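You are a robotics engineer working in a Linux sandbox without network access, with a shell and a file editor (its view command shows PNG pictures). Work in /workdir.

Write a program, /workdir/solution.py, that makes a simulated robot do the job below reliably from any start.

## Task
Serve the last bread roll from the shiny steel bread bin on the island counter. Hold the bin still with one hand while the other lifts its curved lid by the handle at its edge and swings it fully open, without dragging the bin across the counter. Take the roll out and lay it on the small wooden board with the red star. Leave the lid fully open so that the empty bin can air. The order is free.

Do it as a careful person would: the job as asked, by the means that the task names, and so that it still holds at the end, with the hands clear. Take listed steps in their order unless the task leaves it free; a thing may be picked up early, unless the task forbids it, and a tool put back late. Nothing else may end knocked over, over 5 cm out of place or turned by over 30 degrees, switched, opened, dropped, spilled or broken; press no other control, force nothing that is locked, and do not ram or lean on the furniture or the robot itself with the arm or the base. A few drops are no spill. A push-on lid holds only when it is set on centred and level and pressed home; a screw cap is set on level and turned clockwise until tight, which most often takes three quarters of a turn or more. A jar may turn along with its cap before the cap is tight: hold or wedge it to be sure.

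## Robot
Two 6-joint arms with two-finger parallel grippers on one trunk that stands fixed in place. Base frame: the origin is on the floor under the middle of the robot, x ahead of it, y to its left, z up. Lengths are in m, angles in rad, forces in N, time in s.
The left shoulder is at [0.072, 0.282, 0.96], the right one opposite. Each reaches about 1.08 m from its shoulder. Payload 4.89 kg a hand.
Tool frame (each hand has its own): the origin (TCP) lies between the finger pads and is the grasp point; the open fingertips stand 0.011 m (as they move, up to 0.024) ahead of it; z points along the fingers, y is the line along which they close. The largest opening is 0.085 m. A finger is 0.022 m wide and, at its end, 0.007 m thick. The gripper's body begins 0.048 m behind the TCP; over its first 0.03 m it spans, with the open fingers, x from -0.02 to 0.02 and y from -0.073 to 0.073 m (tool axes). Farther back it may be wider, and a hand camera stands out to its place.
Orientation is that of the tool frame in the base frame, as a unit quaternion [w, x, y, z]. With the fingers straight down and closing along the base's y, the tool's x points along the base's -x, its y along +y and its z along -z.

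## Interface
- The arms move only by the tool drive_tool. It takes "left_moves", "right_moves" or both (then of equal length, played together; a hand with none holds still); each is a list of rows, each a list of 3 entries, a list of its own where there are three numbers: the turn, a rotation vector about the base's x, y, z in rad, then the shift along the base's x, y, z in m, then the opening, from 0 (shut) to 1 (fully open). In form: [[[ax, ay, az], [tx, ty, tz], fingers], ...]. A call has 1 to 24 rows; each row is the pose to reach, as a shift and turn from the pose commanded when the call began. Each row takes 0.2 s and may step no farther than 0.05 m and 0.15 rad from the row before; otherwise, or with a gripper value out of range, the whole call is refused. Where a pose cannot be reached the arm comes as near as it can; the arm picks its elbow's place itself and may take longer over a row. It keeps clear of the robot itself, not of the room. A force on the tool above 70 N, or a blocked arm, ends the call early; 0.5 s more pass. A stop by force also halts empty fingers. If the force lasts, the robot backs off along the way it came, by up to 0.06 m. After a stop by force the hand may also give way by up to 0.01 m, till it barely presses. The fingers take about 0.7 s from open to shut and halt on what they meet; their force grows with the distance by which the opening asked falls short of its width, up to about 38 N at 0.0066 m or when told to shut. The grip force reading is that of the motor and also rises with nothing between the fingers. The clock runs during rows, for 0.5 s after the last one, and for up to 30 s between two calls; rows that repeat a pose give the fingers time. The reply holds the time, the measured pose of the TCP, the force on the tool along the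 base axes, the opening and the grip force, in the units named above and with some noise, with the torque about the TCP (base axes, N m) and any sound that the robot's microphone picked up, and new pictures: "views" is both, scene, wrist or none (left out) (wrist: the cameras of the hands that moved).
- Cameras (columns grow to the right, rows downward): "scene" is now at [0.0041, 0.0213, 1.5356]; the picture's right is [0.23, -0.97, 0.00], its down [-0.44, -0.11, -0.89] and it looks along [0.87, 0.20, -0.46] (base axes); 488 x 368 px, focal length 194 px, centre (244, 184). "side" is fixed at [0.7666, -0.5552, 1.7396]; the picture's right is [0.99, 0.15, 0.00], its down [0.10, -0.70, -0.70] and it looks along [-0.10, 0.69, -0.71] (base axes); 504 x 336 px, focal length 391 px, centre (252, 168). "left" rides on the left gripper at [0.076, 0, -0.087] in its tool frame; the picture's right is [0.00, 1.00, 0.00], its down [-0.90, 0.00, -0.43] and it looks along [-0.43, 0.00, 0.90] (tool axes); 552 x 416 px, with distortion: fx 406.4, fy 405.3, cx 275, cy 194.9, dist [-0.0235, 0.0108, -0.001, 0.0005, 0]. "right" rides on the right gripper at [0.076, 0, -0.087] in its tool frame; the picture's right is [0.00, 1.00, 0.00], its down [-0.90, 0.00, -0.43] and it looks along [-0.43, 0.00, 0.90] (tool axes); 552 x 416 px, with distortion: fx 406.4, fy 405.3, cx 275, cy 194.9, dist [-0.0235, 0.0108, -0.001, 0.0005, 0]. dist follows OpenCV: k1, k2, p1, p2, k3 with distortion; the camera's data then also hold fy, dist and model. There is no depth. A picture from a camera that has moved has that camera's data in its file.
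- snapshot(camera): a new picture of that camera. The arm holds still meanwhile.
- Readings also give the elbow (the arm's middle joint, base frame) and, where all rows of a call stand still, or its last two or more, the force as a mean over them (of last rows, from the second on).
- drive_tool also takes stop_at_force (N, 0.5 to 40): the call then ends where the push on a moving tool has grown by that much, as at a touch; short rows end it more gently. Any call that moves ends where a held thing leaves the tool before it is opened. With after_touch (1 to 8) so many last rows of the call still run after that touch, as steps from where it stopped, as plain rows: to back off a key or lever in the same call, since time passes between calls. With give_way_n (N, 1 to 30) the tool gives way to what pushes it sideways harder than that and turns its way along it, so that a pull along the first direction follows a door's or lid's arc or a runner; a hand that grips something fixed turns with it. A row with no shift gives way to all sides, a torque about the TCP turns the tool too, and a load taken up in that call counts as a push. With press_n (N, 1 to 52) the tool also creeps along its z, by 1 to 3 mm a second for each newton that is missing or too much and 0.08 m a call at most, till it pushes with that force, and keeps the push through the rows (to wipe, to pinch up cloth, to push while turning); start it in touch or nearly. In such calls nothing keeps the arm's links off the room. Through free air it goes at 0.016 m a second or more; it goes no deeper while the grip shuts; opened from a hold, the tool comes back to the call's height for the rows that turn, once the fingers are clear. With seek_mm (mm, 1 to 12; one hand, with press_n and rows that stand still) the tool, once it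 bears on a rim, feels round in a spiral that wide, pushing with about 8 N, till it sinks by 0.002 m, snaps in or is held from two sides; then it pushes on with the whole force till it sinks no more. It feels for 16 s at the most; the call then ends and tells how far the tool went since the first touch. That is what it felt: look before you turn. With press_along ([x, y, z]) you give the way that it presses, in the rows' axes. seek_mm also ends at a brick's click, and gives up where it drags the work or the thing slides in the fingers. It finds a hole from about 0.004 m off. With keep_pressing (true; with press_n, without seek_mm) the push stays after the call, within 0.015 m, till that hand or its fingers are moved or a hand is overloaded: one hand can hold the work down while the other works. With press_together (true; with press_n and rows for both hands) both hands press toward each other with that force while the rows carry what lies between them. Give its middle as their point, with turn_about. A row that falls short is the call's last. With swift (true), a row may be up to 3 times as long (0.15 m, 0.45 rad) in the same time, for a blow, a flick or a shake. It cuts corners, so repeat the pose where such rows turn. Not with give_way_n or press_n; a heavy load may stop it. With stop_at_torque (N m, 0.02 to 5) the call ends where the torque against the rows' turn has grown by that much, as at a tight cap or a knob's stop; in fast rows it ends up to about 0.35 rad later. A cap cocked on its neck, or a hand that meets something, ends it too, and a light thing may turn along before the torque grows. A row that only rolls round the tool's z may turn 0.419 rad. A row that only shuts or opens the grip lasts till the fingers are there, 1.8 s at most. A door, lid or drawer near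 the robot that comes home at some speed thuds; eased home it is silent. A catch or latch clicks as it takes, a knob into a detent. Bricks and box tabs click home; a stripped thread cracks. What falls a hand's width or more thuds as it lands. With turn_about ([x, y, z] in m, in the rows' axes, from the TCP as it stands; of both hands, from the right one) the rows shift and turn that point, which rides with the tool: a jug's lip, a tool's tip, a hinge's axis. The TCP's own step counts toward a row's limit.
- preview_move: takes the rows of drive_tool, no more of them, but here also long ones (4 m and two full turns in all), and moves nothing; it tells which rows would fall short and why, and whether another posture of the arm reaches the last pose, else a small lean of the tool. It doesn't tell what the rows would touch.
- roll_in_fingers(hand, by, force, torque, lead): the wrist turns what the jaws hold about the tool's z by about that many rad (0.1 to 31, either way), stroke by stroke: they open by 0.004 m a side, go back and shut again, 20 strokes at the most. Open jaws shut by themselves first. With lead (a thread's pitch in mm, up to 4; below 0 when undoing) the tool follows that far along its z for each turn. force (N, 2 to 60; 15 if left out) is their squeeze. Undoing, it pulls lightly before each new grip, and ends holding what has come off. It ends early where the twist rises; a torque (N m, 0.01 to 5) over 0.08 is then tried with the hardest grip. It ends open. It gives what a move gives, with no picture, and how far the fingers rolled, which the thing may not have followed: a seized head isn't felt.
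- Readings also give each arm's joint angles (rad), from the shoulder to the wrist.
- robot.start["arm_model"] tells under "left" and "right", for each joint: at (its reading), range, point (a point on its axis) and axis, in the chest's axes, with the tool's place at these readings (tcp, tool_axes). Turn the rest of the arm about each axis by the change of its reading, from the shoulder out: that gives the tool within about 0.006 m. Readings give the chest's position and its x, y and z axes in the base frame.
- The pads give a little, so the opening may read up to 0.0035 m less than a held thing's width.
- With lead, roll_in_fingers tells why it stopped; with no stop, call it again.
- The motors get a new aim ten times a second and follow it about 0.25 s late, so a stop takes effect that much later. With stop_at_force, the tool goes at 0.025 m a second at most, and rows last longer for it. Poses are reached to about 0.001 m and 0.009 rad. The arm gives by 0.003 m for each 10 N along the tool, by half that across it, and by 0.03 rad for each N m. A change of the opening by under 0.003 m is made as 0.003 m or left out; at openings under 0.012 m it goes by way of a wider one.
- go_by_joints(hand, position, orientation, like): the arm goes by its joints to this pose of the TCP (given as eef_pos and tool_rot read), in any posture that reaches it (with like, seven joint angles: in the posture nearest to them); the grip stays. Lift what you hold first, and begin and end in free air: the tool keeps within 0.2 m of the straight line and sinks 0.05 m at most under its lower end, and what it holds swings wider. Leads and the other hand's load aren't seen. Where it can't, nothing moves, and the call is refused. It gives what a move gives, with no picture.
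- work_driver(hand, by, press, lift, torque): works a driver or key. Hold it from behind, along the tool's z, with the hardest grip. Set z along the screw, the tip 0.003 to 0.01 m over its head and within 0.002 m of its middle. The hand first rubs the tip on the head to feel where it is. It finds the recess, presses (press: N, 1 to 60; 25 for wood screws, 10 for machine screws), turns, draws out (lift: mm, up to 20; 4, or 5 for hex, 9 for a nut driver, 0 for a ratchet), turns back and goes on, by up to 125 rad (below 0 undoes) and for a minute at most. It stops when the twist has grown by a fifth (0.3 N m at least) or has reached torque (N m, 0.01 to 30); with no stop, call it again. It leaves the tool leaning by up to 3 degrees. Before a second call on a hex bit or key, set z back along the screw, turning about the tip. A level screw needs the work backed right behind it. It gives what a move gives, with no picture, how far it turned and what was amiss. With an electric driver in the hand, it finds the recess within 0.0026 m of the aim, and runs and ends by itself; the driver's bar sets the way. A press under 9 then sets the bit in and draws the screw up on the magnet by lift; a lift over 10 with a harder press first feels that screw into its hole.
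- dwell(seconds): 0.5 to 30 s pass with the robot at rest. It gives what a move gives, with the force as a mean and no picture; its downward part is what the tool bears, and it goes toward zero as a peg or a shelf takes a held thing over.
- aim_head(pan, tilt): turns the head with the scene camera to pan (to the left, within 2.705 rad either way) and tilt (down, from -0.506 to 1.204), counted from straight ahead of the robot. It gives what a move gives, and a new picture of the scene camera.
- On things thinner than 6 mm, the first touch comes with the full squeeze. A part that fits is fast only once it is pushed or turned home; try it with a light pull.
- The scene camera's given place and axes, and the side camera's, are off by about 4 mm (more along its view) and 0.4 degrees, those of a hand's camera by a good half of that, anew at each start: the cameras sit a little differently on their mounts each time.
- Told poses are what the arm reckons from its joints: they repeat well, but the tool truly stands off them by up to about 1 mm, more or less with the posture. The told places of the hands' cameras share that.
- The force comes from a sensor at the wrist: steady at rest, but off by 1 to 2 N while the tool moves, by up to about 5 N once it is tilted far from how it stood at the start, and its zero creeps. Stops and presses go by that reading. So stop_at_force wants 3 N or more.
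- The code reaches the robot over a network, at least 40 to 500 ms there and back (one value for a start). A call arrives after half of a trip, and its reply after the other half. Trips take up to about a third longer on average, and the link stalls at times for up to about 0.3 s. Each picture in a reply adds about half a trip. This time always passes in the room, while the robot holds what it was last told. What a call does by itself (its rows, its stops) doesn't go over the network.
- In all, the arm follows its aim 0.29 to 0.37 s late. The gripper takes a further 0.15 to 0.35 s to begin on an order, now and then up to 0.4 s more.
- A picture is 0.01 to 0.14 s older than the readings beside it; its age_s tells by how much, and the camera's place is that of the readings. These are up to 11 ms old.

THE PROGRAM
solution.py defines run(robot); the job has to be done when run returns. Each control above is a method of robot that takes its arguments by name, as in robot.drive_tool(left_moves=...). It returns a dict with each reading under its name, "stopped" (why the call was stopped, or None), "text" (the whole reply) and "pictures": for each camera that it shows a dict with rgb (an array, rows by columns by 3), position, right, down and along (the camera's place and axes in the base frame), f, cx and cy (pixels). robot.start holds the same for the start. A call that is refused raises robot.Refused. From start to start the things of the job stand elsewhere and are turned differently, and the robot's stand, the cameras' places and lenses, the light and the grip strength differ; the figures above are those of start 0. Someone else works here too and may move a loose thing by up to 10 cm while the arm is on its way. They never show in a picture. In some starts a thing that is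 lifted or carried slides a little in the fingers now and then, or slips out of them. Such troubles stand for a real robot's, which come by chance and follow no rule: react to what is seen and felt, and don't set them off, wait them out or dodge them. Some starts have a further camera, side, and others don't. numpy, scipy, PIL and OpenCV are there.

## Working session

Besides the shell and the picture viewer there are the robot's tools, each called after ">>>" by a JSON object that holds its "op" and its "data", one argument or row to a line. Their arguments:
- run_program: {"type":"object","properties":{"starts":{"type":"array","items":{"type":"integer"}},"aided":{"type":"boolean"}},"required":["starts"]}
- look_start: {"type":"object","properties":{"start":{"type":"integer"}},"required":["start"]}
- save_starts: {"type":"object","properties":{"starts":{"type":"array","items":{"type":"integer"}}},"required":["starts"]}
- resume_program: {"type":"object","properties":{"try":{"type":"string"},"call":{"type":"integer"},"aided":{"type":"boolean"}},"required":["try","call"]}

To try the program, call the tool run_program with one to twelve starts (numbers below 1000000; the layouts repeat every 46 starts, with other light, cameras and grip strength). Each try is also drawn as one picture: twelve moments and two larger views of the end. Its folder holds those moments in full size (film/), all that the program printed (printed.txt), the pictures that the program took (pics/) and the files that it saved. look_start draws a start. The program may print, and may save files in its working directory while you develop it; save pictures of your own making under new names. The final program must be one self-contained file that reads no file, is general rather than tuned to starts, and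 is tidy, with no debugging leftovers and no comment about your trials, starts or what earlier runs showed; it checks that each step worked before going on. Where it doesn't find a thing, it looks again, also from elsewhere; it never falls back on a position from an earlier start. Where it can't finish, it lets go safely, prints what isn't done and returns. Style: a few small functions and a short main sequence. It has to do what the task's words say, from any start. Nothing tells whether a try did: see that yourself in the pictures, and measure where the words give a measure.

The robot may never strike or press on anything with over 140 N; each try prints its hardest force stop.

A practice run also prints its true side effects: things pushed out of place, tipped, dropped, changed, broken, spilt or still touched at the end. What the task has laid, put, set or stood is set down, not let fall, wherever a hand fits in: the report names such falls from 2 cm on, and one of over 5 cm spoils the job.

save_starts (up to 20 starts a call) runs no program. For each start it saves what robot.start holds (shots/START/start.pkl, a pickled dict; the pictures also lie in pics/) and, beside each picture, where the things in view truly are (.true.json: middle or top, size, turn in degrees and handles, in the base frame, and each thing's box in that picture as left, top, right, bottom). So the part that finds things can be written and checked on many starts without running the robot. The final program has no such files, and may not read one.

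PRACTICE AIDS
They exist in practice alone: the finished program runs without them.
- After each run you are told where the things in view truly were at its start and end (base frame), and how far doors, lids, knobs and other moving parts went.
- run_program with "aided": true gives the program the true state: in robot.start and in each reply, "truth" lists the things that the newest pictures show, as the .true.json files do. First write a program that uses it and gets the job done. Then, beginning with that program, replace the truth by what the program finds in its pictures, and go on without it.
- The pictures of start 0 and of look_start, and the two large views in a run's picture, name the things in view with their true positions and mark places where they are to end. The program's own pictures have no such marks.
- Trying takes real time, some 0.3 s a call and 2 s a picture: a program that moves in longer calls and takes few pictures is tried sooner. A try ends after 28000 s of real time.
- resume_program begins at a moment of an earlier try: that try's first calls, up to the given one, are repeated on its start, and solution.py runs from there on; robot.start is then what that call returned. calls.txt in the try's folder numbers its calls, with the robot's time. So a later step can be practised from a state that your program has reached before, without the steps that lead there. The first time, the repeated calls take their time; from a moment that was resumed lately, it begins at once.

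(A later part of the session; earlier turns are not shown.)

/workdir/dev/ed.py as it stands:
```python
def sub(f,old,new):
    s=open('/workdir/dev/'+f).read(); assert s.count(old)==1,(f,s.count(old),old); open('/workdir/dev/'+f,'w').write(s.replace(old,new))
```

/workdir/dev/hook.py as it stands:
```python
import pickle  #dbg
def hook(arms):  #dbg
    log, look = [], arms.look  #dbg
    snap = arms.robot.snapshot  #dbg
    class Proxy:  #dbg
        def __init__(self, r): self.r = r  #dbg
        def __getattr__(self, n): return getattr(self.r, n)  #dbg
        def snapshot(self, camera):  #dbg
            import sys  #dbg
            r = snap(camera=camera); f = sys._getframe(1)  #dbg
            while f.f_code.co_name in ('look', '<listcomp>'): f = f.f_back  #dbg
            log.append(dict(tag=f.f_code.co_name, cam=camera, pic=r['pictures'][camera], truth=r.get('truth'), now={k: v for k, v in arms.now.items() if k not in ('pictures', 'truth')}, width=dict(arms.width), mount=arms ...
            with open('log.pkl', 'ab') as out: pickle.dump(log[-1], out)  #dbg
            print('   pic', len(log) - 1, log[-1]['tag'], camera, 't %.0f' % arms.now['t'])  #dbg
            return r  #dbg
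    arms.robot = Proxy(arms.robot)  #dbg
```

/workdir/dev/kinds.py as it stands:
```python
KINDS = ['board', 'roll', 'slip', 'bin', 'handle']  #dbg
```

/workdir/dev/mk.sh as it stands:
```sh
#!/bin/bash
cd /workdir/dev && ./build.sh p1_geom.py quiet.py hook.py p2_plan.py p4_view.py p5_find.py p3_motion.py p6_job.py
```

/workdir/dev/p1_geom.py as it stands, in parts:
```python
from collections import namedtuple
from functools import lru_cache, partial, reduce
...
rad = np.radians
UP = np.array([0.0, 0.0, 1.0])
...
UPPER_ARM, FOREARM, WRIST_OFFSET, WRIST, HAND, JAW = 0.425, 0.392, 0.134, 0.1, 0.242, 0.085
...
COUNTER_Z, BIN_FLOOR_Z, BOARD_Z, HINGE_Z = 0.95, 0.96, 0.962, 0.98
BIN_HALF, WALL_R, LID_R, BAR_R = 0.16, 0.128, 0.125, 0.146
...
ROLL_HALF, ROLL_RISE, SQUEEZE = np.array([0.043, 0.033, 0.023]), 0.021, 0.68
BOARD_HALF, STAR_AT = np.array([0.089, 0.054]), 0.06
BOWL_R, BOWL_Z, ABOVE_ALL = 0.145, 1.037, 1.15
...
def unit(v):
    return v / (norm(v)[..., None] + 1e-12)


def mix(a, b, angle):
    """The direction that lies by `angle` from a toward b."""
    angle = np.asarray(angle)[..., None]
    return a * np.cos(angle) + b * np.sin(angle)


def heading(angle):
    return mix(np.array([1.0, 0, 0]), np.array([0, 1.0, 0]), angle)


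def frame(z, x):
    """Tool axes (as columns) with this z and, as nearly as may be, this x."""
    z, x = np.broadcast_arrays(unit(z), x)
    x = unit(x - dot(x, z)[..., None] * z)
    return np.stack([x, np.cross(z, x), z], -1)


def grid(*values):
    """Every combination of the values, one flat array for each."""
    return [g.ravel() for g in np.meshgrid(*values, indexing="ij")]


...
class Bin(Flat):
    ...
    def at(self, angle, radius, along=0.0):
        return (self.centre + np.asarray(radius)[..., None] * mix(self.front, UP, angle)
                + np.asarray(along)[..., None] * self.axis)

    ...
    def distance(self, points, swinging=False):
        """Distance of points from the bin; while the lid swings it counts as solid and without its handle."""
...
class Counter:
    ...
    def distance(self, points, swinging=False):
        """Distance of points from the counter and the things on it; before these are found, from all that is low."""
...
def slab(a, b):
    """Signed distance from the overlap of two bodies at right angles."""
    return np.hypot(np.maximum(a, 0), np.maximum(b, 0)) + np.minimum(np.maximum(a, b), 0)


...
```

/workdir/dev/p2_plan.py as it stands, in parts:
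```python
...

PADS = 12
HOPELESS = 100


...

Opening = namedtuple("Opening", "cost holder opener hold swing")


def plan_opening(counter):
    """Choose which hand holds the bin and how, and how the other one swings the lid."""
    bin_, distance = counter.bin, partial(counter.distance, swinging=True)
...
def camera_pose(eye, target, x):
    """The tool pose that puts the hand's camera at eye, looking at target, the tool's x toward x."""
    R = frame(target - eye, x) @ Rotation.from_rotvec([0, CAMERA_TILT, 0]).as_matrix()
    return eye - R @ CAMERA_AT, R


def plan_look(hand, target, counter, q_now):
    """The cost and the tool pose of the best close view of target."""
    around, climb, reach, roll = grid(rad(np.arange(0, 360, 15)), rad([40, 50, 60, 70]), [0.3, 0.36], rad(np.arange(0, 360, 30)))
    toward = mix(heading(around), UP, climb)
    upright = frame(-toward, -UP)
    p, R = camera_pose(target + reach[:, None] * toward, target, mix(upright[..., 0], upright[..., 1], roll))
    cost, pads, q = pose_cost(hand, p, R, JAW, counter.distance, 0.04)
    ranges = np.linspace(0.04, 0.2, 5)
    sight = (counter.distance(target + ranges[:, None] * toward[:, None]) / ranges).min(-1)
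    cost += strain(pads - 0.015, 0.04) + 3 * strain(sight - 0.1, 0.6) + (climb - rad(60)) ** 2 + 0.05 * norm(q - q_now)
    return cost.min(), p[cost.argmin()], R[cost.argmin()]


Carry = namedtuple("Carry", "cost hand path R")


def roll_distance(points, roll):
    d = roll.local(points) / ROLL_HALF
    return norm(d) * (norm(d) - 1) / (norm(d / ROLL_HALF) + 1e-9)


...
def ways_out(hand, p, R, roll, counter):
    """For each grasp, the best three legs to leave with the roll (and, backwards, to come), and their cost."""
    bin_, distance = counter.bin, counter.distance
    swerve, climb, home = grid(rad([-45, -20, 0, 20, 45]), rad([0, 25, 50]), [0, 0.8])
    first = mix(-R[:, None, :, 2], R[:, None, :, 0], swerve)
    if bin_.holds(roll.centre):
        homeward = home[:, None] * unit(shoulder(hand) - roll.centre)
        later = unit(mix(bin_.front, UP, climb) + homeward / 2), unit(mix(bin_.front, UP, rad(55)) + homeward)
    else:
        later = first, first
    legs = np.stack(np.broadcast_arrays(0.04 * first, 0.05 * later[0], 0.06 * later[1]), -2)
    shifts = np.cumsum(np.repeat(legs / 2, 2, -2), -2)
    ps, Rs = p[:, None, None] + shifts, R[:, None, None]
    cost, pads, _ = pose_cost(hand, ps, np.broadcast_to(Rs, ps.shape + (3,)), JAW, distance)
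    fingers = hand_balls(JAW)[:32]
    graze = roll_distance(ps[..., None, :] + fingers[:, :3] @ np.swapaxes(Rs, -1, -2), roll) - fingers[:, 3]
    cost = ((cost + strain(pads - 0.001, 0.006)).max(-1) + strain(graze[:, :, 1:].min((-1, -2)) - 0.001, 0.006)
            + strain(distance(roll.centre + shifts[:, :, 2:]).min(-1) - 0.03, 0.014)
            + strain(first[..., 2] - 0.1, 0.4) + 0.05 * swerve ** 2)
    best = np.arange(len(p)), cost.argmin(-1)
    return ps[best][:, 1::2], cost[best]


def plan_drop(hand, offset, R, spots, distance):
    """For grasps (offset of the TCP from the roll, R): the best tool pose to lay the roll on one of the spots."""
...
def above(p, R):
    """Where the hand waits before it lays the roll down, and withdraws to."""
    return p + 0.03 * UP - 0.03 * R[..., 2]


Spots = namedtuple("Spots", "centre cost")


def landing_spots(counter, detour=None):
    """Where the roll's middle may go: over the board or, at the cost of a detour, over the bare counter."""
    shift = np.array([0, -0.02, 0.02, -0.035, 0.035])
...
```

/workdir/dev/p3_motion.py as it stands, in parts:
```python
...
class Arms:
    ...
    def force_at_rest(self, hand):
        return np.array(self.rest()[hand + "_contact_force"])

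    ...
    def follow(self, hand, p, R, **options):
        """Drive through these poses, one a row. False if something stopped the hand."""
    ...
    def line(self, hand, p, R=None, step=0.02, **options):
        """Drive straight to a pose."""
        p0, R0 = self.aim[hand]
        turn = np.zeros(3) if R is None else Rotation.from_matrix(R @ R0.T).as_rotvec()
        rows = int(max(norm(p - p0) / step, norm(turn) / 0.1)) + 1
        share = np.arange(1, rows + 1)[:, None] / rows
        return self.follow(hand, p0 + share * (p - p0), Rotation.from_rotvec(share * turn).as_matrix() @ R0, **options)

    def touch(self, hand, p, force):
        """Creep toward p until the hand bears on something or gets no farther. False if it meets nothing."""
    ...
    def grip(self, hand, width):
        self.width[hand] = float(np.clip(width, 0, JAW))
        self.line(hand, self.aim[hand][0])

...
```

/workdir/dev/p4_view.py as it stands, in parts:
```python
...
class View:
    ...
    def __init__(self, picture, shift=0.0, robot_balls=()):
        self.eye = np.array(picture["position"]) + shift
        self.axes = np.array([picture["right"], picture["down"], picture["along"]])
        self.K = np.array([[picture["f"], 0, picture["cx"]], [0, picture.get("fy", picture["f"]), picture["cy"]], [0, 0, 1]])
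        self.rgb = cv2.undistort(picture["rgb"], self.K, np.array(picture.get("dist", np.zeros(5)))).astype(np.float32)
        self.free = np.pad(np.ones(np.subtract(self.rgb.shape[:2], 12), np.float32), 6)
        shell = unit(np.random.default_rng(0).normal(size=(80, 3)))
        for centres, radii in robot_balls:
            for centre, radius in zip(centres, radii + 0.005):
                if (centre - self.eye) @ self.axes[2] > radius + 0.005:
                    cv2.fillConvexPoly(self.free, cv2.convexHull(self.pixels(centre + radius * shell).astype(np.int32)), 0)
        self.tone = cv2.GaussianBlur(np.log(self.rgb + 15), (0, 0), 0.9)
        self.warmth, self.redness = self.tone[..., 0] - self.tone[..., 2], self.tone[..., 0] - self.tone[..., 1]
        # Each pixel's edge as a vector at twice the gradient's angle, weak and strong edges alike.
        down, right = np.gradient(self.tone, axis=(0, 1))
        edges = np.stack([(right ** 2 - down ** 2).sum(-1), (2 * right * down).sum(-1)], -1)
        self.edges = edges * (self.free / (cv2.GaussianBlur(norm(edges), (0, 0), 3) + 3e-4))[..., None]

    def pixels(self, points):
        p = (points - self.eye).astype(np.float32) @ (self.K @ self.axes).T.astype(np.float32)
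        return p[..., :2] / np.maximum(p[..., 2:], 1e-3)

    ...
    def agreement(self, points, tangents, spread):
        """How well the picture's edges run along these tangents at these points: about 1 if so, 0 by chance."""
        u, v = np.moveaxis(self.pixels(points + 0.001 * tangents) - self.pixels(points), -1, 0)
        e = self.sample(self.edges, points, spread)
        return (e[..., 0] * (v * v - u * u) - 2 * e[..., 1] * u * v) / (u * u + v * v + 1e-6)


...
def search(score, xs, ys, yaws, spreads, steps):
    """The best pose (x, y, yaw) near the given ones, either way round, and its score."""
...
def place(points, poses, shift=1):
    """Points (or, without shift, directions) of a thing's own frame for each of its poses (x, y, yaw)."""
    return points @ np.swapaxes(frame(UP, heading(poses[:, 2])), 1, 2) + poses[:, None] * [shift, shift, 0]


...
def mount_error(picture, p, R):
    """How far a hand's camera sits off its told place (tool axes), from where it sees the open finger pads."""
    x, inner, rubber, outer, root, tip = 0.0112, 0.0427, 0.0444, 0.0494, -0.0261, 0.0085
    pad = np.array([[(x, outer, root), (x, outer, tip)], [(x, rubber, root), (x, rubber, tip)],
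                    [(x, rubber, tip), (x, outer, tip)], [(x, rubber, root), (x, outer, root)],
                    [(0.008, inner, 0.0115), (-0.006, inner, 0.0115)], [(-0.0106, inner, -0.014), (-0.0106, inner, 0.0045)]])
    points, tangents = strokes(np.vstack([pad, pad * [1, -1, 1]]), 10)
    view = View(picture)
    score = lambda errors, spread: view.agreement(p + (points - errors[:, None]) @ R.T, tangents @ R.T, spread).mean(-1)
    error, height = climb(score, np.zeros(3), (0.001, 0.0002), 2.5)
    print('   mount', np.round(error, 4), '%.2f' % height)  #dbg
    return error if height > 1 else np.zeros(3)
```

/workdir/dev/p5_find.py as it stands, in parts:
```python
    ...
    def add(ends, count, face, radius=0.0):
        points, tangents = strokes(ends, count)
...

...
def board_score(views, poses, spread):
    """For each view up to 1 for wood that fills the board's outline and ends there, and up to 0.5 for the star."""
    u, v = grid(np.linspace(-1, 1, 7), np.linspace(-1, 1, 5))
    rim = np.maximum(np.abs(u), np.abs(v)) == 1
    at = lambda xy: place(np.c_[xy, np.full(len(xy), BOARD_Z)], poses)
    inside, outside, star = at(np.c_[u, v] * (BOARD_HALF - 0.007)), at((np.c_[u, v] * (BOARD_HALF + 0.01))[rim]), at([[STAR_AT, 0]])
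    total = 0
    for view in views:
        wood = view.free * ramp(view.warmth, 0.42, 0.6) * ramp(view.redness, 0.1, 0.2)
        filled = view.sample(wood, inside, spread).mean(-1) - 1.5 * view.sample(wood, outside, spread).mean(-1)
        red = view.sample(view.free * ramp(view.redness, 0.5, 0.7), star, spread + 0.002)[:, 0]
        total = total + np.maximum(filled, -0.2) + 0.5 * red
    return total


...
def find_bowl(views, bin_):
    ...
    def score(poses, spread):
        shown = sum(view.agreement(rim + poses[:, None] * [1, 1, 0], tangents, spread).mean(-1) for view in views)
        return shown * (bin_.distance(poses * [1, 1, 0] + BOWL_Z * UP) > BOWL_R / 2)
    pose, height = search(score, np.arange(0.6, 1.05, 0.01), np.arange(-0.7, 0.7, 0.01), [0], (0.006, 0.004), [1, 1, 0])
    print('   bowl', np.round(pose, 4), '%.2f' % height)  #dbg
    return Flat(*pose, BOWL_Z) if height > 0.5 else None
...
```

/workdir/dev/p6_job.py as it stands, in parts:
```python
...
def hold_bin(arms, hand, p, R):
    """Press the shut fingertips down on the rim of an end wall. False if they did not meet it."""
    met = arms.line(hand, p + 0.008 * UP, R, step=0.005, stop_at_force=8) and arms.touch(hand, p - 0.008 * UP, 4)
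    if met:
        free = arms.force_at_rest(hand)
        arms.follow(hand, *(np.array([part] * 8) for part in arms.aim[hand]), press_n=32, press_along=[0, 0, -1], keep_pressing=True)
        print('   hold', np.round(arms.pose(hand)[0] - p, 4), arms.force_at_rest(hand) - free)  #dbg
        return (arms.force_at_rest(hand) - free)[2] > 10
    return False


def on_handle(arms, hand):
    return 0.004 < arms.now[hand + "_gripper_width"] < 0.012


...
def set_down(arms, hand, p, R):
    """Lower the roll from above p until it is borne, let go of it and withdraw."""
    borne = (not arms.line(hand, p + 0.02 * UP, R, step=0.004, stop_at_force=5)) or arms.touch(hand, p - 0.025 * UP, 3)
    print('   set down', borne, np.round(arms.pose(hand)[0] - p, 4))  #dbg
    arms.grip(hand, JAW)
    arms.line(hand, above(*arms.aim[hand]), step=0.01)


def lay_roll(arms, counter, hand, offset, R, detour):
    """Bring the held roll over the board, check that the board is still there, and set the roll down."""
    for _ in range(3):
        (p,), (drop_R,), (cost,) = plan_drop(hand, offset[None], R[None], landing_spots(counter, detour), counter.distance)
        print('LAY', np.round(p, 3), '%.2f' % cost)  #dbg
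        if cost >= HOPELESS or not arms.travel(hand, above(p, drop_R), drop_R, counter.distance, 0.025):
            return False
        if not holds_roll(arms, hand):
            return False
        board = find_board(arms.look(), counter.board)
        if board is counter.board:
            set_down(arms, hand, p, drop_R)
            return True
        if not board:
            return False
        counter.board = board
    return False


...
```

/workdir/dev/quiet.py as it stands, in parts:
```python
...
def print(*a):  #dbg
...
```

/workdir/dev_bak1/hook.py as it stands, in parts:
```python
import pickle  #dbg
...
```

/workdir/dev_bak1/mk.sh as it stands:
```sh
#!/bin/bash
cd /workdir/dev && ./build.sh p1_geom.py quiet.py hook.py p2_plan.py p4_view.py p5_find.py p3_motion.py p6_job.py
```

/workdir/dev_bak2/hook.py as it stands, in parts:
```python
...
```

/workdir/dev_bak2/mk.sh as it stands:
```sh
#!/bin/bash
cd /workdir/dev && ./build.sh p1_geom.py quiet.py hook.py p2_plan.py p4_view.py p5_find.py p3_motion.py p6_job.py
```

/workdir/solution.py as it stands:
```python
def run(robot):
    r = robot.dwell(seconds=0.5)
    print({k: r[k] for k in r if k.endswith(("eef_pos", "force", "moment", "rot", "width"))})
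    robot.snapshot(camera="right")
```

>>> {"op": "resume_program", "data": {
  "try": "020_start352",
  "call": 38
}}

```text
start 352: the program ran to its end; ended at 86 s after 2 calls; force stops 0; side effects: bread bin is still touched; bread bin lid is still touched; picture: runs/024_start352/film.png
truly, at the start (base frame, m): bread bin middle [0.853, 0.215, 1.029], turned -61.0 degrees; bread bin lid middle [0.788, 0.178, 1.06], turned to -0.0 degrees (shut 0.0, open 82.0); breakfast board middle [0.797, -0.15, 0.956], turned 88.0 degrees
truly, at the end (base frame, m): bread bin middle [0.854, 0.216, 1.029], turned -60.0 degrees; bread bin lid middle [0.826, 0.2, 1.085], turned to 25.7 degrees (shut 0.0, open 82.0); breakfast board middle [0.797, -0.15, 0.956], turned 88.0 degrees; tin cupboard top drawer middle [0.757, 0.075, 0.811], slid to 0.0 (shut 0.0, open 0.225); apple middle [0.863, -0.339, 0.988], turned 140.0 degrees
truly, parts that move: bread bin lid turns from 0 (shut) to 82 (open) degrees: -0 at the start, -0 to 25.7 on the way, 25.7 at the end; tin cupboard top drawer slides from 0 (shut) to 225 (open) mm: 0 at the start, 0 to 0 on the way, 0 at the end
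{'left_eef_pos': [0.745, 0.1603, 1.0833], 'left_tool_rot': [0.311, 0.516, 0.77, 0.208], 'left_contact_force': [2.4, 3.1, -2.3], 'left_mean force': [2.6, 2.8, -2.38], 'left_moment': [-0.09, 0.22, 0.12], 'left_gripper_width': 0.0079, 'left_finger_force': 21.1, 'right_eef_pos': [0.9174, 0.06, 1.1242], 'right_tool_rot': [-0.431, 0.742, -0.507, 0.083], 'right_contact_force': [-0.1, -3.7, 31.7], 'right_mean force': [0.54, -3.39, 31.78], 'right_moment': [0.03, 0.13, 0.03], 'right_gripper_width': 0.0, 'right_finger_force': 16.9}
```

>>> {"op": "resume_program", "data": {
  "try": "020_start352",
  "call": 41
}}

```text
start 352: the program ran to its end; ended at 92 s after 2 calls; force stops 0; side effects: bread bin is still touched; bread bin lid is still touched; picture: runs/025_start352/film.png
truly, at the start (base frame, m): bread bin middle [0.853, 0.215, 1.029], turned -61.0 degrees; bread bin lid middle [0.788, 0.178, 1.06], turned to -0.0 degrees (shut 0.0, open 82.0); breakfast board middle [0.797, -0.15, 0.956], turned 88.0 degrees
truly, at the end (base frame, m): bread bin middle [0.855, 0.217, 1.029], turned -60.0 degrees; bread bin lid middle [0.87, 0.226, 1.088], turned to 52.1 degrees (shut 0.0, open 82.0); bread roll middle [0.801, 0.268, 0.981]; breakfast board middle [0.797, -0.15, 0.956], turned 88.0 degrees; tin cupboard top drawer middle [0.757, 0.075, 0.811], slid to 0.0 (shut 0.0, open 0.225); apple middle [0.863, -0.339, 0.988], turned 140.0 degrees
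truly, parts that move: bread bin lid turns from 0 (shut) to 82 (open) degrees: -0 at the start, -0 to 52.1 on the way, 52.1 at the end; tin cupboard top drawer slides from 0 (shut) to 225 (open) mm: 0 at the start, 0 to 0 on the way, 0 at the end
{'left_eef_pos': [0.7957, 0.1892, 1.128], 'left_tool_rot': [0.225, 0.515, 0.826, 0.043], 'left_contact_force': [-2.0, 0.9, 4.7], 'left_mean force': [-1.74, 1.04, 4.03], 'left_moment': [-0.1, 0.07, 0.21], 'left_gripper_width': 0.0079, 'left_finger_force': 21.1, 'right_eef_pos': [0.9173, 0.0598, 1.1239], 'right_tool_rot': [-0.431, 0.742, -0.507, 0.083], 'right_contact_force': [0.7, -3.8, 30.9], 'right_mean force': [0.58, -3.79, 30.94], 'right_moment': [0.06, 0.14, -0.02], 'right_gripper_width': 0.0, 'right_finger_force': 16.9}
```

>>> {"op": "resume_program", "data": {
  "try": "020_start352",
  "call": 44
}}

```text
start 352: the program ran to its end; ended at 98 s after 2 calls; force stops 0; side effects: bread bin is still touched; bread bin lid is still touched; picture: runs/026_start352/film.png
truly, at the start (base frame, m): bread bin middle [0.853, 0.215, 1.029], turned -61.0 degrees; bread bin lid middle [0.788, 0.178, 1.06], turned to -0.0 degrees (shut 0.0, open 82.0); breakfast board middle [0.797, -0.15, 0.956], turned 88.0 degrees
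truly, at the end (base frame, m): bread bin middle [0.856, 0.218, 1.029], turned -60.0 degrees; bread bin lid middle [0.908, 0.248, 1.071], turned to 76.8 degrees (shut 0.0, open 82.0); bread roll middle [0.801, 0.268, 0.981]; breakfast board middle [0.797, -0.15, 0.956], turned 88.0 degrees; tin cupboard top drawer middle [0.757, 0.075, 0.811], slid to 0.0 (shut 0.0, open 0.225); apple middle [0.863, -0.339, 0.988], turned 140.0 degrees
truly, parts that move: bread bin lid turns from 0 (shut) to 82 (open) degrees: -0 at the start, -0 to 76.8 on the way, 76.8 at the end; tin cupboard top drawer slides from 0 (shut) to 225 (open) mm: 0 at the start, 0 to 0 on the way, 0 at the end
{'left_eef_pos': [0.8542, 0.2219, 1.1402], 'left_tool_rot': [0.139, 0.494, 0.852, -0.107], 'left_contact_force': [-0.9, 1.7, 2.7], 'left_mean force': [-1.56, 1.34, 2.83], 'left_moment': [0.09, -0.02, 0.27], 'left_gripper_width': 0.0079, 'left_finger_force': 21.1, 'right_eef_pos': [0.9174, 0.06, 1.1238], 'right_tool_rot': [-0.429, 0.743, -0.507, 0.084], 'right_contact_force': [-3.0, -6.3, 29.6], 'right_mean force': [-1.73, -5.77, 29.89], 'right_moment': [-0.02, 0.18, 0.05], 'right_gripper_width': 0.0, 'right_finger_force': 16.4}
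```

```bash
cd /workdir/dev; ./mk.sh; cd /workdir/runs; python3 - <<'E'
import glob,re,numpy as np
num=lambda s:np.array([float(x) for x in re.findall(r'-?\d+\.?\d*(?:e-?\d+)?',s)])
rows=[]
for d in sorted(glob.glob('01[678]_*')+glob.glob('020_*')):
    t=open(d+'/dbg.txt').read()
    if '   hold ' not in t: continue
    pre,post=t.split('   hold ',1)
    o=re.findall(r'OPEN \S+ (\w+) \[(.*?)\]',pre)[-1]; h=num(o[1]); sink=num(post.split('\n')[0])
    a=num(re.findall(r'fit_bin \[(.*?)\]',pre)[-1]); b=num(re.findall(r'fit_bin \[(.*?)\]',post)[-1])
    rows.append((h[4],f"{d:16s} L{int(d.split('start')[1])%46:2d} {o[0]:5s} {h} sink {sink[2]*1000:.1f} F {sink[3:]} moved {np.round((b-a)[:2]*1000,1)} {np.degrees(b-a)[2]:.1f}"))
seen=set()
for l,s in sorted(rows):
    k=s.split()[1:3]; key=re.search(r'L ?\d+',s).group()
    if key in seen: continue
    seen.add(key); print(s)
E
```

```text
1040 ../solution.py
016_start115     L23 right [ 1.    1.57  0.    0.31 -0.84 -1.  ] sink -0.7 F [ 4.   1.2 23.5] moved [ 0.3 -0.7] 0.1
016_start304     L28 right [ 1.    1.31  0.    0.31 -0.84 -1.  ] sink -4.3 F [ 2.5 -2.4 26.2] moved [0. 0.] 0.0
016_start352     L30 right [ 1.    1.57  0.    0.31 -0.84 -1.  ] sink -3.1 F [ 0.8 -1.5 22.2] moved [0.3 0. ] 0.5
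017_start460006  L 6 right [ 1.    1.57  0.    0.31 -0.84 -1.  ] sink -1.3 F [ 5.6  2.2 32.5] moved [0. 0.] 0.1
016_start446     L32 right [ 1.    1.57  0.    0.31 -0.63 -1.  ] sink -1.1 F [ 1.5  1.  23.6] moved [1.3 0.4] 0.2
016_start493     L33 right [ 1.    1.57  0.    0.31 -0.63 -1.  ] sink 0.2 F [ 4.3  1.7 23.9] moved [1. 0.] -0.2
017_start46013   L13 left  [-1.    1.57  0.    0.31 -0.63 -1.  ] sink -0.5 F [-0.9 -1.7 34. ] moved [-0.6  1. ] 0.0
017_start92010   L10 left  [-1.    1.57  0.    0.31 -0.63 -1.  ] sink -0.9 F [ 0.1 -2.3 32.6] moved [0. 2.] 0.3
018_start140     L 2 right [ 1.    1.57  0.    0.31 -0.63 -1.  ] sink -0.4 F [ 5.6  2.5 30.5] moved [0.4 0. ] 0.0
018_start187     L 3 right [ 1.    1.57  0.    0.31 -0.63 -1.  ] sink -1.4 F [ 3.   0.7 32.4] moved [ 0.4 -0.4] -0.1
018_start329     L 7 right [ 1.    1.57  0.    0.31 -0.63 -1.  ] sink -0.4 F [ 4.   1.5 32.7] moved [2.4 0.7] 0.1
018_start376     L 8 right [ 1.    1.57  0.    0.31 -0.63 -1.  ] sink -0.0 F [ 3.2  0.  32.7] moved [ 0.7 -0.3] -0.1
018_start46      L 0 right [ 1.    1.57  0.    0.31 -0.63 -1.  ] sink -1.2 F [ 5.6  0.4 31. ] moved [ 0.7 -0.3] -0.3
018_start93      L 1 left  [-1.    1.57  0.    0.31 -0.63 -1.  ] sink -0.3 F [-3.6 -2.1 34.8] moved [1.  3.6] 0.8
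020_start235     L 5 left  [-1.    1.57  0.    0.31 -0.63 -1.  ] sink -1.0 F [-1.9 -2.2 32.4] moved [-2.   1.6] -0.8
016_start15      L15 right [ 1.    1.57  0.    0.31 -0.42 -1.  ] sink 0.4 F [ 1.5  1.4 25.7] moved [ 1.6 -1. ] -0.5
016_start68      L22 right [ 1.    1.57  0.    0.31 -0.21 -1.  ] sink 0.4 F [-1.6 -0.4 24.9] moved [ 1.7 -1.3] -0.6
016_start162     L24 right [ 1.    1.57  0.    0.31  0.   -1.  ] sink 0.6 F [ 1.  -1.3 24.8] moved [3. 0.] -0.7
020_start673     L29 right [ 1.    1.57  0.    0.31  0.21 -1.  ] sink -0.1 F [ 1.5  1.3 29.7] moved [ 0.8 -1. ] 0.0
016_start525     L19 right [ 1.    1.57  0.    0.31  0.42 -1.  ] sink 0.6 F [-1.   1.  22.3] moved [0. 0.] 0.2
016_start257     L27 right [ 1.    1.57  0.    0.31  0.63 -1.  ] sink 1.1 F [ 0.9  1.6 23.1] moved [-0.3 -0.7] -0.1
016_start399     L31 right [ 1.    1.57  0.    0.31  0.63 -1.  ] sink 0.1 F [-1.1  0.9 25.9] moved [ 2.4 -3.4] -0.3
017_start23025   L25 right [ 1.    1.57  0.    0.31  0.63 -1.  ] sink -0.5 F [ 3.5  2.  31.1] moved [-0.3 -1.4] -0.1
017_start920014  L14 right [ 1.    1.57  0.    0.31  0.63 -1.  ] sink -0.2 F [ 1.3  2.2 31.7] moved [ 1.  -1.6] -0.3
017_start9217    L17 right [ 1.    1.57  0.    0.31  0.63 -1.  ] sink 0.2 F [ 1.2  1.6 31.4] moved [ 0.7 -1. ] -0.3
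016_start210     L26 right [ 1.    1.57  0.    0.31  0.84 -1.  ] sink -0.1 F [-0.6  0.6 24.7] moved [ 0.6 -2.3] 0.0
```

```bash
cd /workdir/dev; FINAL=1 ./mk.sh; awk 'length>120{print FILENAME": "FNR": "length}' ../solution.py | wc -l; for f in p?_*.py; do grep -v "#dbg" $f | awk -v f=$f 'length>120{print f": "length": "$0}'; done; python3 -m pyflakes ../solution.py 2>&1 | head; python3 - <<'E'
import ast,re
s=open('/workdir/solution.py').read(); t=ast.parse(s)
fs=[(n.end_lineno-n.lineno+1,n.name,bool(ast.get_docstring(n))) for n in ast.walk(t) if isinstance(n,ast.FunctionDef)]
print(len(fs),sorted(fs,reverse=True)[:12]); print([n for l,n,d in fs if not d and l>3])
for name in set(re.findall(r'\b[A-Za-z_]\w*\b',s)):
    if (name.isupper() or name in [f[1] for f in fs]) and len(re.findall(r'\b'+name+r'\b',s))==1: print('once:',name)
E
```

```text
994 ../solution.py
16
p1_geom.py: 128:         parts = [z - COUNTER_Z, self.bin.distance(points, swinging) if self.bin else slab(0.45 - points[..., 0], z - ABOVE_ALL)]
p1_geom.py: 133:     return np.array(balls + [(0, 0, -z, r) for z, r in [(0.115, 0.042), (0.15, 0.043), (0.19, 0.045), (0.23, 0.048), (0.265, 0.05)]])
p2_plan.py: 129:     around, climb, reach, roll = grid(rad(np.arange(0, 360, 15)), rad([40, 50, 60, 70]), [0.3, 0.36], rad(np.arange(0, 360, 30)))
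p4_view.py: 125:         self.K = np.array([[picture["f"], 0, picture["cx"]], [0, picture.get("fy", picture["f"]), picture["cy"]], [0, 0, 1]])
p4_view.py: 123:                     cv2.fillConvexPoly(self.free, cv2.convexHull(self.pixels(centre + radius * shell).astype(np.int32)), 0)
p4_view.py: 125:                     [(0.008, inner, 0.0115), (-0.006, inner, 0.0115)], [(-0.0106, inner, -0.014), (-0.0106, inner, 0.0045)]])
p5_find.py: 130:         parts.append((points, tangents, np.tile(np.broadcast_to(face, (len(ends), 3)), (count, 1)), np.full(len(points), radius)))
p5_find.py: 132:     add(bin_.at(angles[:, None], np.where(angles > lid[-1], 0.1175, LID_R)[:, None], [-0.15, 0.15]), 5, mix(bin_.front, UP, angles))
p5_find.py: 132:     inside, outside, star = at(np.c_[u, v] * (BOARD_HALF - 0.007)), at((np.c_[u, v] * (BOARD_HALF + 0.01))[rim]), at([[STAR_AT, 0]])
p5_find.py: 134:         bare |= seen & (np.ptp(tones, axis=1).max(-1) < 0.35) & (np.ptp(difference, axis=1) < 0.12) & (np.abs(difference[:, 1]) < 0.5)
p5_find.py: 123:         ring, tangents = (mix(across[..., 0], across[..., 1], around + turn) * ROLL_HALF @ axes for turn in (0, np.pi / 2))
p5_find.py: 130:         total = total + filled * np.minimum(view.agreement(middle + np.sqrt(1 - near) * ring, unit(tangents), spread), 1).mean(-1)
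p5_find.py: 141:     xs, ys = (np.arange(0.5, 1.15, 0.012), np.arange(-0.5, 0.65, 0.012)) if near is None else near[:2, None] + np.arange(-0.04, 0.041, 0.008)
p5_find.py: 134:     pose, height = search(partial(roll_score, views, counter), xs, ys, rad(np.arange(0, 180, 30)), (0.005, 0.003, 0.0012), [1, 1, 40])
p6_job.py: 133:         arms.follow(hand, *(np.array([part] * 8) for part in arms.aim[hand]), press_n=32, press_along=[0, 0, -1], keep_pressing=True)
p6_job.py: 123:         (p,), (drop_R,), (cost,) = plan_drop(hand, offset[None], R[None], landing_spots(counter, detour), counter.distance)
python3.13: No module named pyflakes
95 [(28, 'route', True), (23, 'plan_opening', True), (21, 'ways_out', True), (21, 'bin_edges', True), (20, 'pick_roll', True), (19, 'try_opening', True), (18, 'bare_spots', True), (17, 'move_roll', True), (17, '__init__', False), (16, 'lay_roll', True), (15, 'roll_score', True), (15, 'locate_roll', True)]
['run', '__init__', '__init__', 'gaps']
once: INTER_LINEAR
```

```bash
cd /workdir/dev; grep -h "set down" ../runs/0{1,2}*/dbg.txt | sed 's/.*set down //' | awk '{gsub(/[\[\]]/,""); print $NF, $1}' | sort -n | awk '{printf "%s%s ", $1, ($2=="True"?"":"(F)")}'; echo; python3 - <<'E'
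from ed import sub
sub('p1_geom.py','from collections import namedtuple','''"""Serve the bread roll from the bread bin and leave the bin's lid fully open.

The things are found by fitting their known shapes to the pictures. One hand presses down on an end wall of the bin
while the other swings the lid by its handle. Then the better placed hand takes the roll gently and lays it on the
board. Each step is checked by touch or by a new look, and is repeated if it did not work.
"""
from collections import namedtuple''')
sub('p1_geom.py','''        parts = [z - COUNTER_Z, self.bin.distance(points, swinging) if self.bin else slab(0.45 - points[..., 0], z - ABOVE_ALL)]
''','''        parts = [z - COUNTER_Z]
        parts.append(self.bin.distance(points, swinging) if self.bin else slab(0.45 - points[..., 0], z - ABOVE_ALL))
''')
sub('p1_geom.py','''    return np.array(balls + [(0, 0, -z, r) for z, r in [(0.115, 0.042), (0.15, 0.043), (0.19, 0.045), (0.23, 0.048), (0.265, 0.05)]])
''','''    flange = [(0.115, 0.042), (0.15, 0.043), (0.19, 0.045), (0.23, 0.048), (0.265, 0.05)]
    return np.array(balls + [(0, 0, -back, r) for back, r in flange])
''')
sub('p2_plan.py','''    around, climb, reach, roll = grid(rad(np.arange(0, 360, 15)), rad([40, 50, 60, 70]), [0.3, 0.36], rad(np.arange(0, 360, 30)))
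    toward = mix(heading(around), UP, climb)
    upright = frame(-toward, -UP)
    p, R = camera_pose(target + reach[:, None] * toward, target, mix(upright[..., 0], upright[..., 1], roll))
''','''    around, rise, reach, spin = grid(rad(np.arange(0, 360, 15)), rad([40, 50, 60, 70]), [0.3, 0.36],
                                     rad(np.arange(0, 360, 30)))
    toward = mix(heading(around), UP, rise)
    upright = frame(-toward, -UP)
    p, R = camera_pose(target + reach[:, None] * toward, target, mix(upright[..., 0], upright[..., 1], spin))
''')
sub('p2_plan.py','(climb - rad(60)) ** 2','(rise - rad(60)) ** 2')
sub('p2_plan.py','swerve, climb, home = grid','swerve, rise, home = grid')
sub('p2_plan.py','unit(mix(bin_.front, UP, climb) + homeward / 2)','unit(mix(bin_.front, UP, rise) + homeward / 2)')
sub('p2_plan.py','''PADS = 12
HOPELESS = 100
''','''PADS, HOPELESS = 12, 100
Opening = namedtuple("Opening", "cost holder opener hold swing")
Carry = namedtuple("Carry", "cost hand path R")
Spots = namedtuple("Spots", "centre cost")
''')
sub('p2_plan.py','''

Opening = namedtuple("Opening", "cost holder opener hold swing")

''','''
''')
sub('p2_plan.py','''

Carry = namedtuple("Carry", "cost hand path R")

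''','''
''')
sub('p2_plan.py','''

Spots = namedtuple("Spots", "centre cost")

''','''
''')
sub('p2_plan.py','''def roll_distance(points, roll):
''','''def roll_distance(points, roll):
    """Distance of points from the roll, taken as an ellipsoid."""
''')
sub('p4_view.py','''        self.K = np.array([[picture["f"], 0, picture["cx"]], [0, picture.get("fy", picture["f"]), picture["cy"]], [0, 0, 1]])
''','''        fx, fy = picture["f"], picture.get("fy", picture["f"])
        self.K = np.array([[fx, 0, picture["cx"]], [0, fy, picture["cy"]], [0, 0, 1]])
''')
sub('p4_view.py','''        self.rgb = cv2.undistort(picture["rgb"], self.K, np.array(picture.get("dist", np.zeros(5)))).astype(np.float32)
        self.free = np.pad(np.ones(np.subtract(self.rgb.shape[:2], 12), np.float32), 6)
        shell = unit(np.random.default_rng(0).normal(size=(80, 3)))
        for centres, radii in robot_balls:
            for centre, radius in zip(centres, radii + 0.005):
                if (centre - self.eye) @ self.axes[2] > radius + 0.005:
                    cv2.fillConvexPoly(self.free, cv2.convexHull(self.pixels(centre + radius * shell).astype(np.int32)), 0)
''','''        self.rgb = cv2.undistort(picture["rgb"], self.K, np.array(picture.get("dist", np.zeros(5)))).astype(np.float32)
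        self.free = self.unhidden(robot_balls)
''')
sub('p4_view.py','''    def pixels(self, points):
''','''    def unhidden(self, robot_balls):
        """1 for each pixel that is off the picture's border and not hidden by the robot, else 0."""
        free = np.pad(np.ones(np.subtract(self.rgb.shape[:2], 12), np.float32), 6)
        shell = unit(np.random.default_rng(0).normal(size=(80, 3)))
        for centres, radii in robot_balls:
            for centre, radius in zip(centres, radii + 0.005):
                if (centre - self.eye) @ self.axes[2] > radius + 0.005:
                    cv2.fillConvexPoly(free, cv2.convexHull(self.pixels(centre + radius * shell).astype(np.int32)), 0)
        return free

    def pixels(self, points):
''')
sub('p4_view.py','''                    [(0.008, inner, 0.0115), (-0.006, inner, 0.0115)], [(-0.0106, inner, -0.014), (-0.0106, inner, 0.0045)]])
''','''                    [(0.008, inner, 0.0115), (-0.006, inner, 0.0115)],
                    [(-0.0106, inner, -0.014), (-0.0106, inner, 0.0045)]])
''')
sub('p4_view.py','''    score = lambda errors, spread: view.agreement(p + (points - errors[:, None]) @ R.T, tangents @ R.T, spread).mean(-1)
''','''
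    def score(errors, spread):
        return view.agreement(p + (points - errors[:, None]) @ R.T, tangents @ R.T, spread).mean(-1)

''')
sub('p5_find.py','''        parts.append((points, tangents, np.tile(np.broadcast_to(face, (len(ends), 3)), (count, 1)), np.full(len(points), radius)))
''','''        faces = np.tile(np.broadcast_to(face, (len(ends), 3)), (count, 1))
        parts.append((points, tangents, faces, np.full(len(points), radius)))
''')
sub('p5_find.py','''    add(bin_.at(angles[:, None], np.where(angles > lid[-1], 0.1175, LID_R)[:, None], [-0.15, 0.15]), 5, mix(bin_.front, UP, angles))
''','''    radii = np.where(angles > lid[-1], 0.1175, LID_R)
    add(bin_.at(angles[:, None], radii[:, None], [-0.15, 0.15]), 5, mix(bin_.front, UP, angles))
''')
sub('p5_find.py','''    at = lambda xy: place(np.c_[xy, np.full(len(xy), BOARD_Z)], poses)
    inside, outside, star = at(np.c_[u, v] * (BOARD_HALF - 0.007)), at((np.c_[u, v] * (BOARD_HALF + 0.01))[rim]), at([[STAR_AT, 0]])
''','''    spots = np.c_[u, v] * (BOARD_HALF - 0.007), np.c_[u, v][rim] * (BOARD_HALF + 0.01), [[STAR_AT, 0]]
    inside, outside, star = (place(np.c_[xy, np.full(len(xy), BOARD_Z)], poses) for xy in spots)
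''')
sub('p5_find.py','''        bare |= seen & (np.ptp(tones, axis=1).max(-1) < 0.35) & (np.ptp(difference, axis=1) < 0.12) & (np.abs(difference[:, 1]) < 0.5)
''','''        plain = np.ptp(tones, axis=1).max(-1) < 0.35
        bare |= seen & plain & (np.ptp(difference, axis=1) < 0.12) & (np.abs(difference[:, 1]) < 0.5)
''')
sub('p5_find.py','''        ring, tangents = (mix(across[..., 0], across[..., 1], around + turn) * ROLL_HALF @ axes for turn in (0, np.pi / 2))
''','''        ring = mix(across[..., 0], across[..., 1], around) * ROLL_HALF @ axes
        tangents = unit(mix(across[..., 1], -across[..., 0], around) * ROLL_HALF @ axes)
''')
sub('p5_find.py','''        total = total + filled * np.minimum(view.agreement(middle + np.sqrt(1 - near) * ring, unit(tangents), spread), 1).mean(-1)
''','''        outline = view.agreement(middle + np.sqrt(1 - near) * ring, tangents, spread)
        total = total + filled * np.minimum(outline, 1).mean(-1)
''')
sub('p5_find.py','''    xs, ys = (np.arange(0.5, 1.15, 0.012), np.arange(-0.5, 0.65, 0.012)) if near is None else near[:2, None] + np.arange(-0.04, 0.041, 0.008)
    pose, height = search(partial(roll_score, views, counter), xs, ys, rad(np.arange(0, 180, 30)), (0.005, 0.003, 0.0012), [1, 1, 40])
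''','''    xs, ys = np.arange(0.5, 1.15, 0.012), np.arange(-0.5, 0.65, 0.012)
    if near is not None:
        xs, ys = near[:2, None] + np.arange(-0.04, 0.041, 0.008)
    pose, height = search(partial(roll_score, views, counter), xs, ys, rad(np.arange(0, 180, 30)),
                          (0.005, 0.003, 0.0012), [1, 1, 40])
''')
sub('p5_find.py','''> BOWL_R / 2)
    pose''','''> BOWL_R / 2)

    pose''')
sub('p6_job.py','''    met = arms.line(hand, p + 0.008 * UP, R, step=0.005, stop_at_force=8) and arms.touch(hand, p - 0.008 * UP, 4)
    if met:
        free = arms.force_at_rest(hand)
        arms.follow(hand, *(np.array([part] * 8) for part in arms.aim[hand]), press_n=32, press_along=[0, 0, -1], keep_pressing=True)
        print('   hold', np.round(arms.pose(hand)[0] - p, 4), arms.force_at_rest(hand) - free)  #dbg
        return (arms.force_at_rest(hand) - free)[2] > 10
    return False
''','''    if not (arms.line(hand, p + 0.008 * UP, R, step=0.005, stop_at_force=8) and arms.touch(hand, p - 0.008 * UP, 4)):
        return False
    free, still = arms.force_at_rest(hand), [np.array([part] * 8) for part in arms.aim[hand]]
    arms.follow(hand, *still, press_n=32, press_along=[0, 0, -1], keep_pressing=True)
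    print('   hold', np.round(arms.pose(hand)[0] - p, 4), arms.force_at_rest(hand) - free)  #dbg
    return (arms.force_at_rest(hand) - free)[2] > 10
''')
sub('p6_job.py','''        (p,), (drop_R,), (cost,) = plan_drop(hand, offset[None], R[None], landing_spots(counter, detour), counter.distance)
''','''        spots = landing_spots(counter, detour)
        (p,), (drop_R,), (cost,) = plan_drop(hand, offset[None], R[None], spots, counter.distance)
''')
sub('p6_job.py','''    """Lower the roll from above p until it is borne, let go of it and withdraw."""
    borne = (not arms.line(hand, p + 0.02 * UP, R, step=0.004, stop_at_force=5)) or arms.touch(hand, p - 0.025 * UP, 3)
    print('   set down', borne, np.round(arms.pose(hand)[0] - p, 4))  #dbg
    arms.grip(hand, JAW)
    arms.line(hand, above(*arms.aim[hand]), step=0.01)
''','''    """Lower the roll from above p until it is borne, let go of it and withdraw. False if nothing bears it."""
    if not arms.line(hand, p + 0.02 * UP, R, step=0.004, stop_at_force=5):
        arms.line(hand, arms.aim[hand][0] + 0.008 * UP)
    borne = arms.touch(hand, p - 0.025 * UP, 3)
    print('   set down', borne, np.round(arms.pose(hand)[0] - p, 4))  #dbg
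    if borne:
        arms.grip(hand, JAW)
    arms.line(hand, above(*arms.aim[hand]), step=0.01)
    return borne
''')
sub('p6_job.py','''            set_down(arms, hand, p, drop_R)
            return True
''','''            return set_down(arms, hand, p, drop_R)
''')
sub('p6_job.py','''def on_handle(arms, hand):
''','''def on_handle(arms, hand):
    """Whether the shut fingers stand as far apart as the handle's bar is thick."""
''')
E
FINAL=1 ./mk.sh; awk 'length>120' ../solution.py; grep -n -E "dbg|#dev|print|pickle" ../solution.py; grep -n -A3 -B3 "^def roll_distance\|^def plan_opening\|^def landing_spots" ../solution.py | head -40
```

```text
-0.0133 -0.005 -0.0049 -0.0049 -0.0048 -0.0046 -0.0046 -0.0045 -0.0044 -0.0043 -0.0042 -0.0042 -0.0041 -0.0041 -0.004 -0.0034 -0.0033 -0.0033 -0.0032 -0.0029 -0.0029 -0.0027 -0.0025 -0.0025 -0.0023 -0.0021 -0.002 -0.002 -0.002 -0.0019 -0.0019 -0.0019 -0.0018 -0.0018 -0.0018 -0.0017 -0.0017 -0.0016 -0.0015 -0.0015 -0.0015 -0.0014 -0.0013 -0.0013 -0.0012 -0.0012 -0.0011 -0.0011 -0.001 -0.0009 -0.0008 -0.0006 -0.0006 -0.0005 -0.0005 -0.0003 -0.0003 -0.0002 -0. 0. 0.0001 0.0003 0.0003 0.0004 0.0005 0.0006 0.0009 0.001 0.001 0.0011 0.0011 0.0012 0.0013 0.0013 0.0013 0.0013 0.0022 0.0035 
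1020 ../solution.py
1017:        print("Done: the roll lies on the board and the lid is fully open.")
1019:        print(f"Could not {left_to_do}: {reason}")
262-    return bin_.at(BAR_SHUT + opened, BAR_R) - (fingertip(0.01) - 0.011) * z, frame(z, camera[..., None] * bin_.axis)
263-
264-
265:def plan_opening(counter):
266-    """Choose which hand holds the bin and how, and how the other one swings the lid."""
267-    bin_, distance = counter.bin, partial(counter.distance, swinging=True)
268-    holds = grid([1, -1], rad([75, 90]), rad([-22, 0, 22]), rad([18, 28]), rad(np.arange(-72, 73, 12)), [1, -1])
--
307-    return cost.min(), p[cost.argmin()], R[cost.argmin()]
308-
309-
310:def roll_distance(points, roll):
311-    """Distance of points from the roll, taken as an ellipsoid."""
312-    d = roll.local(points) / ROLL_HALF
313-    return norm(d) * (norm(d) - 1) / (norm(d / ROLL_HALF) + 1e-9)
--
369-    return p + 0.03 * UP - 0.03 * R[..., 2]
370-
371-
372:def landing_spots(counter, detour=None):
373-    """Where the roll's middle may go: over the board or, at the cost of a detour, over the bare counter."""
374-    shift = np.array([0, -0.02, 0.02, -0.035, 0.035])
375-    centre, cost = counter.board.centre + shift[:, None] * counter.board.axes[:, 0], 250 * shift ** 2
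```

```bash
cd /workdir/dev; echo "KINDS = [None]  #dbg" > kinds.py; ./build.sh p1_geom.py quiet.py hook.py p2_plan.py p4_view.py p5_find.py p3_motion.py p6_job.py kinds.py inject.py; python3 -c "print([(s,s%46) for s in [970,1021,1068,1116,1163,1210,1258,1306,1353,1400,1447,1496]])"
```

```text
1106 ../solution.py
[(970, 4), (1021, 9), (1068, 10), (1116, 12), (1163, 13), (1210, 14), (1258, 16), (1306, 18), (1353, 19), (1400, 20), (1447, 21), (1496, 24)]
```

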